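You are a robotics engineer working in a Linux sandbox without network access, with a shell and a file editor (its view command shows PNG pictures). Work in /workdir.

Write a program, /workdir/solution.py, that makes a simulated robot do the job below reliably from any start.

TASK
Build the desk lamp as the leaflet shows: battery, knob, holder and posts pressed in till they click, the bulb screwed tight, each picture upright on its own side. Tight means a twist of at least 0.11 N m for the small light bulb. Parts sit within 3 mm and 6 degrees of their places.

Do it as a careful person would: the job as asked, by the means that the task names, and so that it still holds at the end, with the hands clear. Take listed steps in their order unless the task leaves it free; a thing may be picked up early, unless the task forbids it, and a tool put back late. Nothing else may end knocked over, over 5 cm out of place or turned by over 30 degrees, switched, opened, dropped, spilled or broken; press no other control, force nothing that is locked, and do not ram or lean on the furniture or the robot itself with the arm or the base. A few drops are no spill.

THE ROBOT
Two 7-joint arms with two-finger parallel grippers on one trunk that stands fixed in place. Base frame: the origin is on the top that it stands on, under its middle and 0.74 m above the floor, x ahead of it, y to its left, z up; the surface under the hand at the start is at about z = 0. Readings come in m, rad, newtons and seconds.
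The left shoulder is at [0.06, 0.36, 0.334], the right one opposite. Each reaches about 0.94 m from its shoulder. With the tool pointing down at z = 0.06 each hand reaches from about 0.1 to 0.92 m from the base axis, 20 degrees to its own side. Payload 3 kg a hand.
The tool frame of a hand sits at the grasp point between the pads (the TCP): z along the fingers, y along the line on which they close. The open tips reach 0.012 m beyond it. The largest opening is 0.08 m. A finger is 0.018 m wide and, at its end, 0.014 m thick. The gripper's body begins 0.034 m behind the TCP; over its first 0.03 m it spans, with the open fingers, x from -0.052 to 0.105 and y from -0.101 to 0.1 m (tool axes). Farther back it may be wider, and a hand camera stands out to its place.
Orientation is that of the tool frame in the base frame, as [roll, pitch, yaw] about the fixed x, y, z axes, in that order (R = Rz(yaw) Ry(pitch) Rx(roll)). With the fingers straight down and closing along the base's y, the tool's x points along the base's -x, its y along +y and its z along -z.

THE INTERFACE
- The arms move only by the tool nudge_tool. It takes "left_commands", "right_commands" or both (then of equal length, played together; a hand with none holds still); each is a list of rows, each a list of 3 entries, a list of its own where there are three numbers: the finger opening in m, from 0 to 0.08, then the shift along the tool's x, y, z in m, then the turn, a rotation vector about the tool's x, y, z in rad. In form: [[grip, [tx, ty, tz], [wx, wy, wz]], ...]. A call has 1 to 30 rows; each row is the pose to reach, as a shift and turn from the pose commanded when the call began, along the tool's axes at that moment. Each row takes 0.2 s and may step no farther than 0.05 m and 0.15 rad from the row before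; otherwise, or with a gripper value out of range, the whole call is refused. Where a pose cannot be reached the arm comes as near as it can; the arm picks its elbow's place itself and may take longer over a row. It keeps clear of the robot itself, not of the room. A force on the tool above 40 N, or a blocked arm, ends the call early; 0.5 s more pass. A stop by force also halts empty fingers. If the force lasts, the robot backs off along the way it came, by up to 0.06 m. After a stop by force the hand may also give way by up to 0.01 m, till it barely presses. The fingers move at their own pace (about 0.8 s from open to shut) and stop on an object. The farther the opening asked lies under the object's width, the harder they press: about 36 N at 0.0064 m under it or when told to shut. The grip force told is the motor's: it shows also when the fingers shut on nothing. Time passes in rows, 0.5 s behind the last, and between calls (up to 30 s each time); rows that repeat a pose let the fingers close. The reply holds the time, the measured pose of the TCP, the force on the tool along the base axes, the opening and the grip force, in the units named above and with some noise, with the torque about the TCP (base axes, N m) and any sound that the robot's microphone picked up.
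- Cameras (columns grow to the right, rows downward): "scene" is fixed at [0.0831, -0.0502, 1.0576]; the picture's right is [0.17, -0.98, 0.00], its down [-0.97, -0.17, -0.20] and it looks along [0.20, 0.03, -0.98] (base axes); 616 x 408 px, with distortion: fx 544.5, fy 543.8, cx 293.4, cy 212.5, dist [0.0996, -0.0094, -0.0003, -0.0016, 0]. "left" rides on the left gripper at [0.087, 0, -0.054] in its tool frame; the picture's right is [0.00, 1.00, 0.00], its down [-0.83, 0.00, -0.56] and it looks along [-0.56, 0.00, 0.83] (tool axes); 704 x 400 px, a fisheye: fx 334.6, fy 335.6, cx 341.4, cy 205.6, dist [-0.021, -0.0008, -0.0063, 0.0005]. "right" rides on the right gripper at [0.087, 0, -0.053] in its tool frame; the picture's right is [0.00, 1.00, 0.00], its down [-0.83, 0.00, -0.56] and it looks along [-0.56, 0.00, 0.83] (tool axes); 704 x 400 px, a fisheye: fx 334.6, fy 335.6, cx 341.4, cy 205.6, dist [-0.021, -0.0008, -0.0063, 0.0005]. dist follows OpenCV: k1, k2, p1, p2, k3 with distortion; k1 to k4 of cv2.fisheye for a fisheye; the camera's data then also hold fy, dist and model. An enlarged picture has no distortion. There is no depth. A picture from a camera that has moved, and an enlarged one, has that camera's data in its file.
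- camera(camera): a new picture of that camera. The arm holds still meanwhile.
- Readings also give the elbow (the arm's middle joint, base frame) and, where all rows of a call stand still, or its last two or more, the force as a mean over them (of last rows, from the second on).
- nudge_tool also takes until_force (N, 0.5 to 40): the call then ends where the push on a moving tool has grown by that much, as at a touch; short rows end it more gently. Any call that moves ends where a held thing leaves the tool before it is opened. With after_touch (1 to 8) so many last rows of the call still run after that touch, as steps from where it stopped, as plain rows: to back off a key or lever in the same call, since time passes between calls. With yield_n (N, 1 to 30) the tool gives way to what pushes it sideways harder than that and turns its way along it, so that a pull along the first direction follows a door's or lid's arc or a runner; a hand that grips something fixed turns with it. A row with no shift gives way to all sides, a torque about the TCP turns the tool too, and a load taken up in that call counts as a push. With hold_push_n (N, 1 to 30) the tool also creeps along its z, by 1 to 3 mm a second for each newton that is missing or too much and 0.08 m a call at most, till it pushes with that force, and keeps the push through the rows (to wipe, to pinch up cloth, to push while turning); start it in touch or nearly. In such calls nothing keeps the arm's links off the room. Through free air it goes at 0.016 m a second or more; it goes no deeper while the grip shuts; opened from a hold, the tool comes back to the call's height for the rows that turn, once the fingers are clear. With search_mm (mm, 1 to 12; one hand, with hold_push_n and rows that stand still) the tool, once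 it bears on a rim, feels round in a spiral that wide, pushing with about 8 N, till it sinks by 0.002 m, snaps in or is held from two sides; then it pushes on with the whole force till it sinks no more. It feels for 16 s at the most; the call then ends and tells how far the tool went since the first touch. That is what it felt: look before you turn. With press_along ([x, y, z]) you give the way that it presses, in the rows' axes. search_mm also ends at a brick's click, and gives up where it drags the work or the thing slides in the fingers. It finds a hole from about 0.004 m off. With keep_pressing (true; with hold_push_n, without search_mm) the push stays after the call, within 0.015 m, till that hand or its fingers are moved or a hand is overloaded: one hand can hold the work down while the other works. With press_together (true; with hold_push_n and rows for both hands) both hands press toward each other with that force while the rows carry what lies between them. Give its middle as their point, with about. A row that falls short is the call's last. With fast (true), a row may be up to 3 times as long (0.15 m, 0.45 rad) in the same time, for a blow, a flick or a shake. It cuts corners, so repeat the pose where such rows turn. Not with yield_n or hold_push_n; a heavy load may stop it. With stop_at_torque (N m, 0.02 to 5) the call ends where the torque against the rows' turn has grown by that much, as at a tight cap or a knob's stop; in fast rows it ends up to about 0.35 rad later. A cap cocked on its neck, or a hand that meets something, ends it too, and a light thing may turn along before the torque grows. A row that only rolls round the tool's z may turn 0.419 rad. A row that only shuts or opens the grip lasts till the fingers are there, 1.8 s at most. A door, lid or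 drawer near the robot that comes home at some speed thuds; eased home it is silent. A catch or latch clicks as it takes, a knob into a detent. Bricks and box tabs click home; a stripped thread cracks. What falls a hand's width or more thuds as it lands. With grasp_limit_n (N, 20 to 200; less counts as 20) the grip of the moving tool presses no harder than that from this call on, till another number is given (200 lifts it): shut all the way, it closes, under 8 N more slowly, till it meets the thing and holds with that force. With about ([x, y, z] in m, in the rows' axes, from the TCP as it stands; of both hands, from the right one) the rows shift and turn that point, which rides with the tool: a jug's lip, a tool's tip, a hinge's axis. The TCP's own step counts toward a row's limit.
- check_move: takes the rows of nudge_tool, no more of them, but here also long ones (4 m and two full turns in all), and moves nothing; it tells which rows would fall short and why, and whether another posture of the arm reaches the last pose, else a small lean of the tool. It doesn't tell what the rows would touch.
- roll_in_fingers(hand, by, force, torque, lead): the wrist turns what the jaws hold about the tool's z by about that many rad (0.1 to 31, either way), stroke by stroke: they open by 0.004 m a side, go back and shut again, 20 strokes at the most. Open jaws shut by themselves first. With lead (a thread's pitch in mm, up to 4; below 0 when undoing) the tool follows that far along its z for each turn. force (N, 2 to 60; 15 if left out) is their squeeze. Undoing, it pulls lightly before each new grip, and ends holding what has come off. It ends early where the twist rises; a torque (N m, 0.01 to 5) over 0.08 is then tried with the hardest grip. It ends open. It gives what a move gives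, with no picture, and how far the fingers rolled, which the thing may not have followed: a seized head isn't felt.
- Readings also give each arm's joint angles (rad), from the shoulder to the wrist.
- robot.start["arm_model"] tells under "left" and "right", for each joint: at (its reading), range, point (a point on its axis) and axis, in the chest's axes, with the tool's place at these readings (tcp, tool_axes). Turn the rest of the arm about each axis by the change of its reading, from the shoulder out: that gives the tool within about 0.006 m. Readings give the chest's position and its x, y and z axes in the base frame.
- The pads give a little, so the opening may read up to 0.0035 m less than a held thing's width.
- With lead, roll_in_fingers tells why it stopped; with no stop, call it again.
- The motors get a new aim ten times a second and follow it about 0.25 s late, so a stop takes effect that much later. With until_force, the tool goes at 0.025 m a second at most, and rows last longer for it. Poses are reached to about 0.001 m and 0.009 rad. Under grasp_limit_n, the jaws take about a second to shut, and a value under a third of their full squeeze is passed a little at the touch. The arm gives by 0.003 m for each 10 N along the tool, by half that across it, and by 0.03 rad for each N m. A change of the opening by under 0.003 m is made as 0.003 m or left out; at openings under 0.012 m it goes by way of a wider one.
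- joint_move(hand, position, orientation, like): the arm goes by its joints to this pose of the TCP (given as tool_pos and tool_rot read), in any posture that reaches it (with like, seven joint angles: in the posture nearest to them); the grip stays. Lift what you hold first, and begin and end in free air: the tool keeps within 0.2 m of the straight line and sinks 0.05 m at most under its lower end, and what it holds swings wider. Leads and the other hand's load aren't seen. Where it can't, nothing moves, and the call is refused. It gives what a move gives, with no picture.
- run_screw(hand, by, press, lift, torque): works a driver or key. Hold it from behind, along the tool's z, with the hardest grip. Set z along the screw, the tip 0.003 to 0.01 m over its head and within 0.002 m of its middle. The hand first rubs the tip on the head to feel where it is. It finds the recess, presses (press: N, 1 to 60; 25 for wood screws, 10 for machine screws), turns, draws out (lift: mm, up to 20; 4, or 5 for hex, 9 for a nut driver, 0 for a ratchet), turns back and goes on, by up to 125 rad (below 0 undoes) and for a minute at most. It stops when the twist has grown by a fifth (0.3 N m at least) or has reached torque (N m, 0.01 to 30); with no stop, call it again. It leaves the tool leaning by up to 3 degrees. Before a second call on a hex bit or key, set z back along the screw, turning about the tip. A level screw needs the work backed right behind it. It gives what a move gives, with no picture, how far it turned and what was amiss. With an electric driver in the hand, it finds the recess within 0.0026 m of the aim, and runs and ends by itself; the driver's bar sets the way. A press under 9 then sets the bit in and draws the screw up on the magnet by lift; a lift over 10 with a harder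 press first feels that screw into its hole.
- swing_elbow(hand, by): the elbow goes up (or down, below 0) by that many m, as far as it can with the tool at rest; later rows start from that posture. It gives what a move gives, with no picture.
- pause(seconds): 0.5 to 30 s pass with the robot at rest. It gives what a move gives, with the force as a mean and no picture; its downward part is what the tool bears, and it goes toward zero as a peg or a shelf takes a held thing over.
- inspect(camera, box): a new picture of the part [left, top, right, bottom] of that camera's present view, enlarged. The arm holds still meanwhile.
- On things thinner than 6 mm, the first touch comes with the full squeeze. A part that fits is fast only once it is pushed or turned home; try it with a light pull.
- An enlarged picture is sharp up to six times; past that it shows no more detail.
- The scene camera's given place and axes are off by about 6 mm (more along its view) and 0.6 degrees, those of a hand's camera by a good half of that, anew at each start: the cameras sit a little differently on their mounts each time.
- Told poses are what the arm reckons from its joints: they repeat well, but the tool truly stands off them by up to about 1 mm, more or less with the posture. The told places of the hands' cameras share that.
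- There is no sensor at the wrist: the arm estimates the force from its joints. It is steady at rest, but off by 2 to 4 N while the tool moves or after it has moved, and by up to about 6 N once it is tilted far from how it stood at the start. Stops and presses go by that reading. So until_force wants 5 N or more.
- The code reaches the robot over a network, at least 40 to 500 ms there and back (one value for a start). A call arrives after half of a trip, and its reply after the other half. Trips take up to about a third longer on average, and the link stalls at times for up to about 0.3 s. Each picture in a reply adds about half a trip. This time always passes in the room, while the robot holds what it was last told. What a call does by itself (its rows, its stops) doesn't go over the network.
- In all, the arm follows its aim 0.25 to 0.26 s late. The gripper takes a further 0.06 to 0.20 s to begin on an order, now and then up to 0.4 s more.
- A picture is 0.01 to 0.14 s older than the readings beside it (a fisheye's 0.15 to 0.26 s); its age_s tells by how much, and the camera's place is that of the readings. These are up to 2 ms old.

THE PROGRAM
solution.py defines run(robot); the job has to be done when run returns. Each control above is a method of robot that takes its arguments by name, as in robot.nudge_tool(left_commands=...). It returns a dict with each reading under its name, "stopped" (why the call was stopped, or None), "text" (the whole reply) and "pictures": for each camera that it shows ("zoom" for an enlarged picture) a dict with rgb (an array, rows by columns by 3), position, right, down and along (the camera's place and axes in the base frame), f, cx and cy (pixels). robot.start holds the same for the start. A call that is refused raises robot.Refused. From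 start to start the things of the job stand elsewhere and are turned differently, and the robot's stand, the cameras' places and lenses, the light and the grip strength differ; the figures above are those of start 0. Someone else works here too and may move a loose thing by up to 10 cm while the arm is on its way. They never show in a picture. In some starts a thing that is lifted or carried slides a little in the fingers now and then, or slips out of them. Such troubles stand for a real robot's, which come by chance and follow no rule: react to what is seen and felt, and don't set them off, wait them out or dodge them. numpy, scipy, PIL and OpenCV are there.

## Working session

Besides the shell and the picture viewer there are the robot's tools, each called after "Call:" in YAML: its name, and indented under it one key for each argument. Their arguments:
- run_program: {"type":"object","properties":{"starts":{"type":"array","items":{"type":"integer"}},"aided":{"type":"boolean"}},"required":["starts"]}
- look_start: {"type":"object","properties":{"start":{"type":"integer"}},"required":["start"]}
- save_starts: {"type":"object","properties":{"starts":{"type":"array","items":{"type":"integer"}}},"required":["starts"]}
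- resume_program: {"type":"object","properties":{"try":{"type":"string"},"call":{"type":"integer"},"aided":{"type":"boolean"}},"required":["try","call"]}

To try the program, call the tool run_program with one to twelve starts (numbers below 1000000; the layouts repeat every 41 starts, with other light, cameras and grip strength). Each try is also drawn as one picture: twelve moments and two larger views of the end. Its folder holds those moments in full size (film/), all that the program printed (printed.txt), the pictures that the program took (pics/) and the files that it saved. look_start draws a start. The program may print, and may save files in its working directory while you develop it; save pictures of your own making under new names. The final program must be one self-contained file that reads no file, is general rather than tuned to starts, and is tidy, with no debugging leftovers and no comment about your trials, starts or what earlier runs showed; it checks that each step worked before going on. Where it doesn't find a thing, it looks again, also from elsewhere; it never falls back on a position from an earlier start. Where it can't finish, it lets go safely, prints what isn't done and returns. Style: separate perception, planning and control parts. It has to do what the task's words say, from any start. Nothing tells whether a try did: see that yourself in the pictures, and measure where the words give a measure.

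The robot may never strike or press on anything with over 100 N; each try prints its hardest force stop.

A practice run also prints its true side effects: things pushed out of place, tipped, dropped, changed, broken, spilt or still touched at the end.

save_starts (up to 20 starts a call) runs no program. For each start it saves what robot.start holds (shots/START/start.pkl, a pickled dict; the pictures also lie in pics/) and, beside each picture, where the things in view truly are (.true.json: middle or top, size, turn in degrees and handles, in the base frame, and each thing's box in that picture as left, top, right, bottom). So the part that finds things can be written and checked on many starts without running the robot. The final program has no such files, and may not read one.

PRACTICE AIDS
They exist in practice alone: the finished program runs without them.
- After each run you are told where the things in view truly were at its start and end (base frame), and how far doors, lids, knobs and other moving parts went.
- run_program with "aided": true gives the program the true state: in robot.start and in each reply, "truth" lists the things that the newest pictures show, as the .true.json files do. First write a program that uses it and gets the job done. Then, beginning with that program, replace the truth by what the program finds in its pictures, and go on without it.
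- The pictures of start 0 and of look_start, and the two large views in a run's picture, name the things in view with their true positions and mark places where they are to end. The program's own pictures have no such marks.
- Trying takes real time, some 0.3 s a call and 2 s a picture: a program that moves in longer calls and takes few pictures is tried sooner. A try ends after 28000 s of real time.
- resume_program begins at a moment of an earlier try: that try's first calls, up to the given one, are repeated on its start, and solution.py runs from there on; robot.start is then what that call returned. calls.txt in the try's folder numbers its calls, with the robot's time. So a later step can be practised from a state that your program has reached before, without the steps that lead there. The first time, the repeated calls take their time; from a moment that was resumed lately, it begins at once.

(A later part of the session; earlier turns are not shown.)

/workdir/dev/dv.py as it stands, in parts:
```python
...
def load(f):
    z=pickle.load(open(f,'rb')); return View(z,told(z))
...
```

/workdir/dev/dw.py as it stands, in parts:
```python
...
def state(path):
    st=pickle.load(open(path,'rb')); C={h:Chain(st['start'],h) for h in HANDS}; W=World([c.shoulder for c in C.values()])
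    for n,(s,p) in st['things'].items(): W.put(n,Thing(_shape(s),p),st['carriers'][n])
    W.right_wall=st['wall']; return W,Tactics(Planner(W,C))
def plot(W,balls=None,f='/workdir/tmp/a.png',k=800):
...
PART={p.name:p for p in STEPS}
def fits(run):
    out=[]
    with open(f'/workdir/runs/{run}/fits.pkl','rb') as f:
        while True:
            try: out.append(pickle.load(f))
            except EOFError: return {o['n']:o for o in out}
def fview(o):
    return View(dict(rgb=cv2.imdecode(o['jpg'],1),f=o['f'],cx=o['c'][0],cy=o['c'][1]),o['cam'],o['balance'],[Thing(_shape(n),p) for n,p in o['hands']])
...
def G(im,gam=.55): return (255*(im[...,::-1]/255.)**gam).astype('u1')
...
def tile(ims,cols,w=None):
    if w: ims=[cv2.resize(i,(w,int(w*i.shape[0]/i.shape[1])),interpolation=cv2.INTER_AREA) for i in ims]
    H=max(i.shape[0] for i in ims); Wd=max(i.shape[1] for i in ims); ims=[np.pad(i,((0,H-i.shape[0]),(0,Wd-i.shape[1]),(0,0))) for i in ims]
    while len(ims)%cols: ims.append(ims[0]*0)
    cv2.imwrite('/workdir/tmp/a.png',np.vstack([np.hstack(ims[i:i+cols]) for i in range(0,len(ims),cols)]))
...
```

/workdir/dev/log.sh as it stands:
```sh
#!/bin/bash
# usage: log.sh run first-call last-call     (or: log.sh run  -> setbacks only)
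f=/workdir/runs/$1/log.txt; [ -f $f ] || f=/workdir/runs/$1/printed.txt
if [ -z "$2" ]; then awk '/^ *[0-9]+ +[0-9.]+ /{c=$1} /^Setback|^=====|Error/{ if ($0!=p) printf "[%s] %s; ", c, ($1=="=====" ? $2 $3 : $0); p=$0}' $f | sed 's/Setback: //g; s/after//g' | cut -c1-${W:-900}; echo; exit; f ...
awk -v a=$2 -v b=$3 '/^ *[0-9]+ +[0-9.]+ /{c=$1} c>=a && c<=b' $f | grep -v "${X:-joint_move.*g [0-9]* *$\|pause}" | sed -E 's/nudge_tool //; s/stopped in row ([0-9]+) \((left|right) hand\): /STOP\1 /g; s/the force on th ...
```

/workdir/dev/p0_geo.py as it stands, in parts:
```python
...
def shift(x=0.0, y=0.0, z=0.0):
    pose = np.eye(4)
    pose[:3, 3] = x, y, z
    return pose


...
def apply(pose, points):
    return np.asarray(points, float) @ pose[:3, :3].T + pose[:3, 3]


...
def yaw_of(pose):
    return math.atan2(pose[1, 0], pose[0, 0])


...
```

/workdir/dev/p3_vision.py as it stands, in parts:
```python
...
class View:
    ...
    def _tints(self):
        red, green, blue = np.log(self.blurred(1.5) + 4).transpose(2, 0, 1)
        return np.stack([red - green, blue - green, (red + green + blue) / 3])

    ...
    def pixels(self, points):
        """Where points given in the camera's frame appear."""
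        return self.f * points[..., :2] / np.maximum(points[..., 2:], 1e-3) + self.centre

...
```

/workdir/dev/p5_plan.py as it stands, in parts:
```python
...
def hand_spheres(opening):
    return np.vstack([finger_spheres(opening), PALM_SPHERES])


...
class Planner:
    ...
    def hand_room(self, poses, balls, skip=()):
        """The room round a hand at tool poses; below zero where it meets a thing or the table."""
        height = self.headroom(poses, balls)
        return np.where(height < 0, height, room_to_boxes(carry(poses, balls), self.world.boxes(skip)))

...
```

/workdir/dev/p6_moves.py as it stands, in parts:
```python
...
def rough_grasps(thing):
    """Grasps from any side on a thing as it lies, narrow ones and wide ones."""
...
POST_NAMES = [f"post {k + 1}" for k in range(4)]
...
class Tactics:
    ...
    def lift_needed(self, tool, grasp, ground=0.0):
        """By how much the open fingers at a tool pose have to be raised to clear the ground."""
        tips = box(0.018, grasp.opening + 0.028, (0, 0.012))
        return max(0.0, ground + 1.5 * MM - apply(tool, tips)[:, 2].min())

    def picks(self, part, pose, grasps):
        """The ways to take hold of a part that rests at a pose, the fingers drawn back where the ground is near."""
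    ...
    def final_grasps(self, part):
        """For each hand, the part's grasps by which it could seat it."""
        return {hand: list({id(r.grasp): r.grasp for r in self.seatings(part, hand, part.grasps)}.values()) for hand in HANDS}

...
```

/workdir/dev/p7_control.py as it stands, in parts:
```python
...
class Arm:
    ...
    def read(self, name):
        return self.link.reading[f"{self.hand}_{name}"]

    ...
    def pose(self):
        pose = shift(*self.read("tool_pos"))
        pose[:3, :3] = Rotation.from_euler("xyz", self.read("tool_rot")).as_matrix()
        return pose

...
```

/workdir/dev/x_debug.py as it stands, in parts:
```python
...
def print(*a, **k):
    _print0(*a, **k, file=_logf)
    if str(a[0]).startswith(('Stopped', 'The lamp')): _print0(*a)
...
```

```bash
cd /workdir/dev; export OMP_NUM_THREADS=1; ls ../runs/036_start42/lost*; cat > /tmp/t.py <<'EOF'
import sys; sys.argv=['x']
exec(open('dw.py').read().split("if __name__")[0])
ims=[]
for n in ('tree','rocket','heart'):
    W,K=state(sorted(glob.glob('/workdir/runs/036_start42/lost_%s_*'%n))[0]); part=PART[n]; fin=K.final_grasps(part); th=W.things[n]
    print(n,{h:len(g) for h,g in fin.items()}, th.middle*1e3, th.pose[:3,1], apply(th.pose,th.shape.points)[:,2].min()*1e3)
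    print(len(K.picks(part,th.pose,part.grasps)), len(rough_grasps(th)), len(K.picks(part,th.pose,rough_grasps(th))))
    for g in part.grasps:
        tool=th.pose@g.pose
        if tool[2,2]<-.8:
            back=K.lift_needed(tool,g)/-tool[2,2]; lim=0.0105 - apply(inv(g.pose), part.shape.points)[:, 2].min()
            t=tool@shift(z=-back); print('   z %.1f back %.1f lim %.1f'%(tool[2,3]*1e3,back*1e3,lim*1e3), 'room', K.planner.hand_room(t[None],hand_spheres(g.opening),[n])*1e3)
    ims.append(plot(W,f=None,k=500))
tile(ims,2)
EOF
python3 /tmp/t.py
```

```text
../runs/036_start42/lost_battery_125.pkl
../runs/036_start42/lost_bulb_540.pkl
../runs/036_start42/lost_bulb_621.pkl
../runs/036_start42/lost_bulb_675.pkl
../runs/036_start42/lost_heart_1672.pkl
../runs/036_start42/lost_holder_386.pkl
../runs/036_start42/lost_knob_237.pkl
../runs/036_start42/lost_post2_983.pkl
../runs/036_start42/lost_post3_1127.pkl
../runs/036_start42/lost_post4_1253.pkl
../runs/036_start42/lost_rocket_1473.pkl
../runs/036_start42/lost_rocket_1538.pkl
../runs/036_start42/lost_roof_1747.pkl
../runs/036_start42/lost_tree_1391.pkl
tree {'left': 12, 'right': 12} [142.69  78.34   1.19] [-0.01 -0.01  1.  ] -0.9589205108734176
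0 70 0
   z 10.2 back 4.2 lim 3.0 room [-8.64]
   z 10.2 back 4.2 lim 3.0 room [-4.05]
   z 10.1 back 4.2 lim 3.0 room [-20.98]
   z 10.1 back 4.2 lim 3.0 room [-20.98]
   z 10.2 back 4.1 lim 3.0 room [-19.33]
   z 10.2 back 4.1 lim 3.0 room [8.34]
rocket {'left': 12, 'right': 12} [352.1  398.04  13.74] [-0.35  0.03  0.94] -0.9646845858284729
0 370 1
   z 22.1 back 10.6 lim 3.0 room [-17.48]
   z 22.1 back 10.6 lim 3.0 room [-17.48]
   z 21.8 back 10.9 lim 3.0 room [-14.74]
   z 21.8 back 10.9 lim 3.0 room [-14.74]
   z 22.4 back 10.2 lim 3.0 room [-17.63]
   z 22.4 back 10.2 lim 3.0 room [-17.63]
heart {'left': 12, 'right': 12} [ 284.33 -290.12    1.35] [-0. -0.  1.] -0.21117761232697202
0 70 0
   z 10.3 back 3.2 lim 3.0 room [9.38]
   z 10.3 back 3.2 lim 3.0 room [9.38]
   z 10.3 back 3.2 lim 3.0 room [21.05]
   z 10.3 back 3.2 lim 3.0 room [21.05]
   z 10.4 back 3.2 lim 3.0 room [11.]
   z 10.4 back 3.2 lim 3.0 room [11.]
```

View /workdir/tmp/a.png

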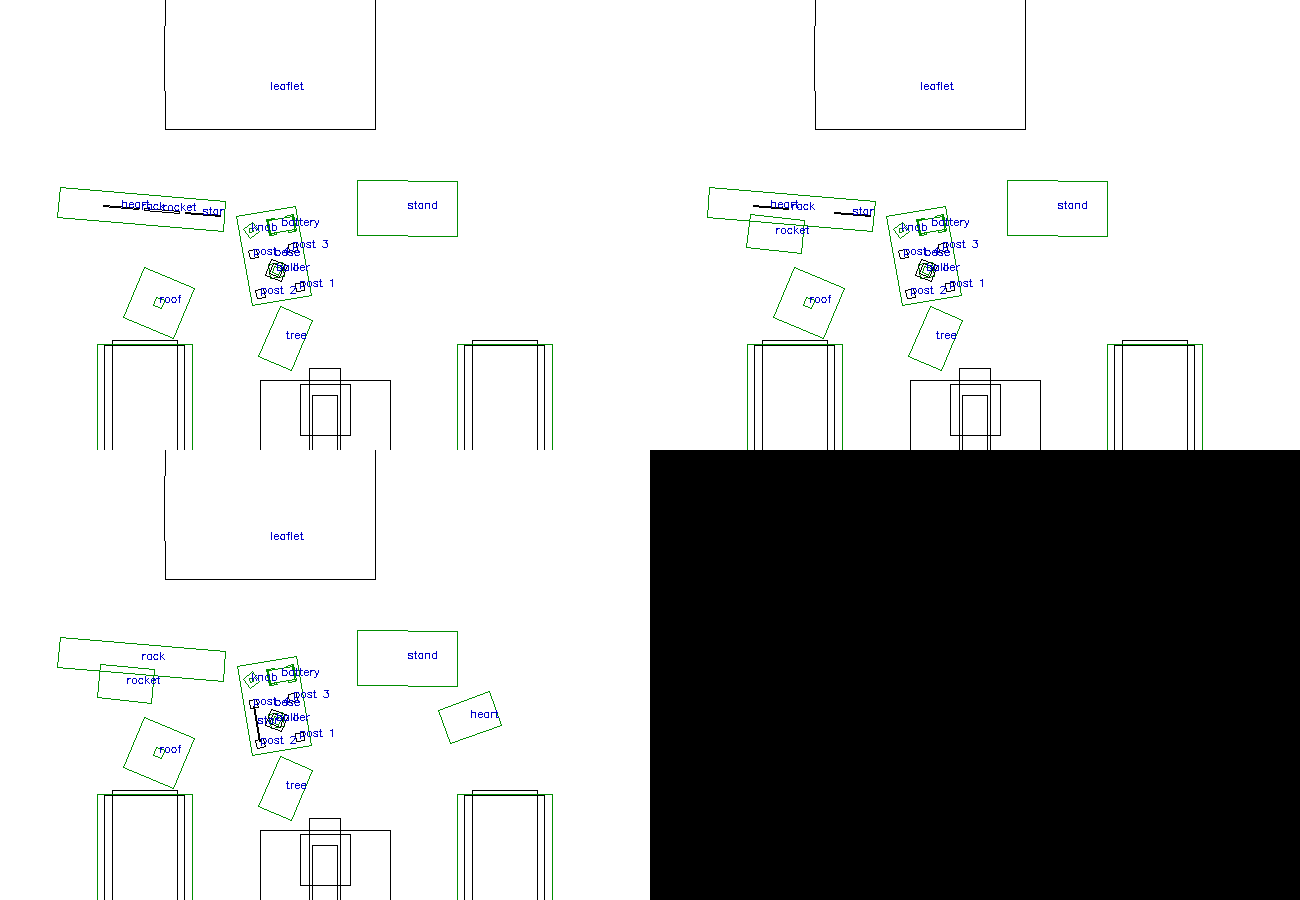

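```bash
cd /workdir/dev; export OMP_NUM_THREADS=1; W=150 ./log.sh 036_start44 689 738 | grep -v "travel\|swing" | head -30; grep "fit .*study" ../runs/036_start52/log.txt | tail -3;  grep "fit .*study" ../runs/036_start47/log.txt | tail -3; grep "fit .*study" ../runs/036_start45/log.txt | tail -3;  grep "fit .*study" ../runs/036_start52/log.txt | head -3; grep "fit .*study" ../runs/036_start41/log.txt | sed -n 19,21p
```

```text
 fit 72 (call 690) locate BASE match 0.80 moved [0.27 0.8 -0.1 -0.7 0.3 -19.4]
 fit 73 (call 691) confirm BULB match 0.80 moved [0.2 -0.01 0.8 -11.2 -4.0 -0.2]
===== post 1 after call 691 cpu 252 real 1653
 697 1368.1 pick right [368.5 -206.6 170.5] F [0.3 0.6 0.1] Mz -0.01 w 60.3 g 0 rows 1 [0. -0. 0. 0. -0. -0.] 
 fit 74 (call 699) locate POST match 0.09 moved [-0.29 0.0 0.0 -0.0 -0.1 1.2]
Setback: the post 1 isn't where it was
 fit 75 (call 718) berth POST match 0.25 moved [-0.39 -0.4 0.0 0.1 -9.0 -5.3]
 fit 76 (call 722) berth POST match 0.13 moved [0.4 -0.07 -0.0 0.1 -9.3 7.2]
 leads [[356.0, -248.0], [778.0, -279.0]] 0s
 study score 0.13 at [368.99 -223.4 8.0] z axis [0.5 -0.8 -0.0] 2s
 fit 77 (call 726) study POST match 0.34 moved [-0.42 -32.2 -11.8 -782.6 6.6 -3.6]
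 fit 78 (call 732) study POST match 0.07 moved [-0.42 -32.2 -11.8 -782.6 6.6 -3.6]
 fit 79 (call 738) study POST match 0.07 moved [-0.42 -32.2 -11.8 -782.6 6.6 -3.6]
     fit 30 (call 303) study KNOB match 0.71 moved [  0.77  -1.05   2.95  26.68 -40.92 -14.38]
     fit 31 (call 309) study KNOB match 0.89 moved [  0.77  -1.05   2.95  26.68 -40.92 -14.38]
     fit 32 (call 317) study KNOB match 0.85 moved [  0.77  -1.05   2.95  26.68 -40.92 -14.38]
     fit 22 (call 204) study KNOB match 0.72 moved [   -2.98     7.33    -5.76 -3137.61    39.14    11.28]
     fit 23 (call 210) study KNOB match 0.87 moved [   -2.98     7.33    -5.76 -3137.61    39.14    11.28]
     fit 24 (call 216) study KNOB match 0.88 moved [   -2.98     7.33    -5.76 -3137.61    39.14    11.28]
     fit 57 (call 531) study KNOB match 0.54 moved [   0.2     7.79    7.18 1660.02   27.09  -12.73]
     fit 58 (call 539) study KNOB match 0.90 moved [   0.2     7.79    7.18 1660.02   27.09  -12.73]
     fit 59 (call 544) study KNOB match 0.67 moved [   0.2     7.79    7.18 1660.02   27.09  -12.73]
     fit 13 (call 116) study BATTERY match 0.08 moved [  -12.12     7.63   -10.     352.91   306.06 -1651.86]
     fit 14 (call 123) study BATTERY match 0.21 moved [  -12.12     7.63   -10.     352.91   306.06 -1651.86]
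     fit 15 (call 128) study BATTERY match 0.11 moved [  -12.12     7.63   -10.     352.91   306.06 -1651.86]
     fit 117 (call 1044) study POST match 0.13 moved [   0.    -21.48  -26.46 -526.03    0.27    0.59]
     fit 118 (call 1050) study POST match 0.00 moved [   0.    -21.48  -26.46 -526.03    0.27    0.59]
     fit 119 (call 1058) study POST match 0.09 moved [   0.    -21.48  -26.46 -526.03    0.27    0.59]
```

```bash
cd /workdir/dev; export OMP_NUM_THREADS=1; cat > /tmp/t.py <<'EOF'
import sys; sys.argv=['x']
exec(open('dw.py').read().split("if __name__")[0])
ims=[]
for run,ns in (('036_start52',[30,31,13,14]),('036_start47',[22,23]),('036_start45',[57,58]),('036_start44',[74,77]),('036_start41',[117,118])):
    F=fits(run)
    for n in ns:
        o=F[n]; im=G(fview(o).rgb).copy(); cv2.putText(im,'%s %d'%(run[-2:],n),(8,48),0,1.6,(255,255,255),3); ims.append(im)
tile([cv2.resize(i,(380,330),interpolation=cv2.INTER_AREA) for i in ims],4)
EOF
python3 /tmp/t.py
```

```text
(no output)
```

View /workdir/tmp/a.png

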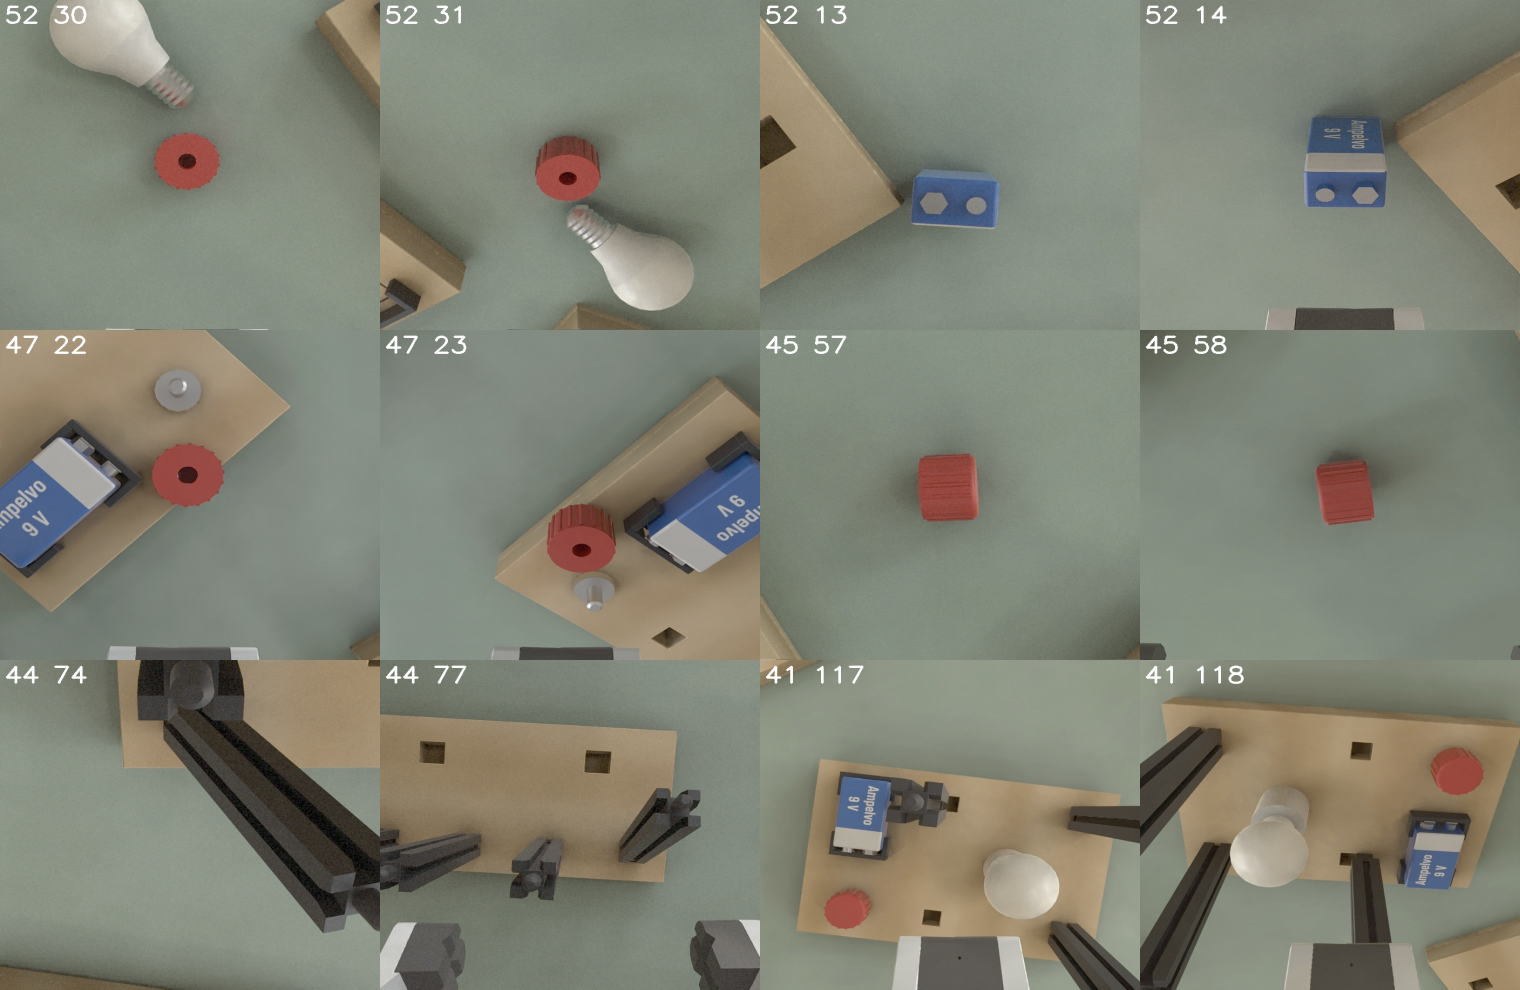

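```bash
cd /workdir/dev; export OMP_NUM_THREADS=1; cat > /tmp/t.py <<'EOF'
import sys; sys.argv=['x']
exec(open('dw.py').read().split("if __name__")[0])
def truths(run):
    out=[]
    with open(f'/workdir/runs/{run}/truth.pkl','rb') as f:
        while True:
            try: out.append(pickle.load(f))
            except EOFError: return out
last={}
for c,T in truths('036_start44'):
    if c>900: break
    for t in T:
        if 'stand' in t['name'] and 'lamp' in t['name']:
            k=(tuple(t['centre']),t['yaw'])
            if k!=last.get('s'): print(c,t['name'],k); last['s']=k
    ps=sorted(tuple(t['centre']) for t in T if 'post' in t['name'])
    if len(ps)==4 and ps!=last.get('p'): print(c,ps); last['p']=ps
for f in ['state_post1.pkl','state_post2.pkl']+[g.split('/')[-1] for g in sorted(glob.glob('/workdir/runs/036_start44/lost_post1*'))]:
    W,K=state('/workdir/runs/036_start44/'+f); print(f,[(n,(W.things[n].middle*1e3).round().tolist()) for n in ['stand']+POST_NAMES if n in W.things], math.degrees(yaw_of(W.things['stand'].pose)))
EOF
python3 /tmp/t.py; grep -n "fit .* POST" ../runs/036_start44/log.txt | grep -v study | head; python3 dw.py 036_start44 "[75,76]" 2 600
```

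```text
1 lamp parts stand ((0.344, -0.29, 0.009), -83.0)
1 [(0.369, -0.208, 0.072), (0.375, -0.259, 0.072), (0.382, -0.311, 0.072), (0.389, -0.362, 0.072)]
314 [(0.351, -0.211, 0.072), (0.375, -0.259, 0.072), (0.382, -0.311, 0.072), (0.389, -0.362, 0.072)]
876 [(0.351, -0.211, 0.072), (0.375, -0.26, 0.117), (0.382, -0.311, 0.072), (0.389, -0.362, 0.072)]
877 [(0.351, -0.211, 0.072), (0.376, -0.259, 0.257), (0.382, -0.311, 0.072), (0.389, -0.362, 0.072)]
878 [(0.351, -0.211, 0.072), (0.382, -0.311, 0.072), (0.389, -0.362, 0.072), (0.431, -0.031, 0.26)]
879 [(0.351, -0.211, 0.072), (0.382, -0.311, 0.072), (0.389, -0.362, 0.072), (0.431, -0.032, 0.12)]
880 [(0.351, -0.211, 0.072), (0.382, -0.311, 0.072), (0.389, -0.362, 0.072), (0.427, -0.073, 0.022)]
state_post1.pkl [('stand', [344.0, -289.0, 9.0]), ('post 1', [369.0, -207.0, 72.0]), ('post 2', [376.0, -258.0, 72.0]), ('post 3', [383.0, -310.0, 72.0]), ('post 4', [390.0, -361.0, 72.0])] -82.26783268800328
state_post2.pkl [('stand', [344.0, -289.0, 9.0]), ('post 2', [376.0, -258.0, 72.0]), ('post 3', [383.0, -310.0, 72.0]), ('post 4', [390.0, -361.0, 72.0])] -82.26783268800328
lost_post1_771.pkl [('stand', [344.0, -289.0, 9.0]), ('post 2', [376.0, -258.0, 72.0]), ('post 3', [383.0, -310.0, 72.0]), ('post 4', [390.0, -361.0, 72.0])] -82.26783268800328
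lost_post1_862.pkl [('stand', [344.0, -289.0, 9.0]), ('post 2', [376.0, -258.0, 72.0]), ('post 3', [383.0, -310.0, 72.0]), ('post 4', [390.0, -361.0, 72.0])] -82.26783268800328
696:     fit 74 (call 699) locate POST match 0.09 moved [-0.29  0.07  0.01 -0.01 -0.12  1.28]
712:     fit 75 (call 718) berth POST match 0.25 moved [-0.39 -0.42  0.07  0.16 -9.03 -5.33]
716:     fit 76 (call 722) berth POST match 0.13 moved [ 0.4  -0.07 -0.08  0.19 -9.39  7.26]
783:     fit 83 (call 792) berth POST match 0.31 moved [ -0.06  -0.6    0.01   7.05 -11.59  -6.79]
787:     fit 84 (call 796) berth POST match 0.12 moved [ 0.71  0.4   0.07 -2.06 -4.78  7.  ]
865:     fit 94 (call 870) locate POST match 0.68 moved [-0.29 -0.84  0.18 -1.56  0.01 -0.98]
894:     fit 95 (call 901) berth POST match 0.13 moved [-0.57  0.04  0.36  0.9   2.4   0.43]
898:     fit 96 (call 905) berth POST match 0.11 moved [ 0.14  0.28 -0.11  3.1   2.73 -4.22]
902:     fit 97 (call 909) berth POST match 0.06 moved [-0.44  0.09  0.01  1.54  5.22  0.11]
906:     fit 98 (call 913) berth POST match 0.08 moved [-0.54  0.2   0.15 -4.61  3.   -1.53]
```

View /workdir/tmp/a.png

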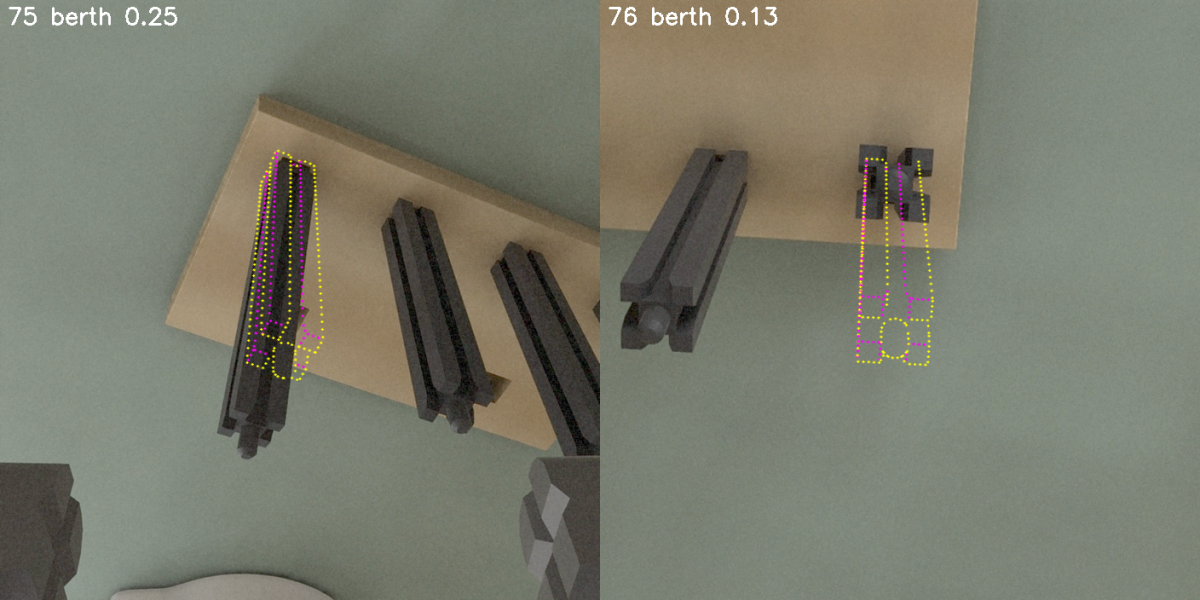

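```bash
cd /workdir/dev; export OMP_NUM_THREADS=1; cat > /tmp/t.py <<'EOF'
import sys; sys.argv=['x']
exec(open('dw.py').read().split("if __name__")[0])
PAL=np.array([(100,170,220),(30,30,30),(255,255,255),(0,0,255),(255,0,0),(0,255,255),(0,200,0),(140,150,130),(255,0,255)],'u1')
ims=[]
for run,ns in (('036_start52',[30,31,13,14]),('036_start47',[22,23]),('036_start45',[59]),('036_start44',[75]),('036_start41',[118])):
    F=fits(run)
    for n in ns:
        o=F[n]; v=fview(o); ims.append(PAL[v.colours])
        if o['shape']=='KNOB':
            t=v._tints(); c=v.pixels(apply(inv(v.pose),[apply(o['pose'],(0,0,z)) for z in (0,.0165)])).round().astype(int)
            print(run,n,v.size,[(t[:,y,x]-v.balance).round(2) for x,y in c])
F=fits('036_start42')
for n in [n for n,o in F.items() if o['who']=='study' and o['shape'] in('rocket',)][:3]: ims.append(PAL[fview(F[n]).colours])
tile([cv2.resize(i,(330,290),interpolation=cv2.INTER_AREA) for i in ims],4)
EOF
python3 /tmp/t.py
```

```text
036_start52 30 [704 704] [array([ 1.09, -0.04, -1.88], dtype=float32), array([ 1.09, -0.04, -1.88], dtype=float32)]
036_start52 31 [704 704] [array([ 1.41, -0.  , -0.53], dtype=float32), array([ 1.89,  0.09, -2.08], dtype=float32)]
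036_start47 22 [704 704] [array([ 1.04,  0.13, -1.99], dtype=float32), array([ 1.04,  0.13, -1.99], dtype=float32)]
036_start47 23 [704 704] [array([ 1.37,  0.  , -0.72], dtype=float32), array([ 1.73,  0.02, -2.17], dtype=float32)]
036_start45 59 [704 704] [array([ 1.38,  0.02, -0.77], dtype=float32), array([ 1.27, -0.01, -0.88], dtype=float32)]
```

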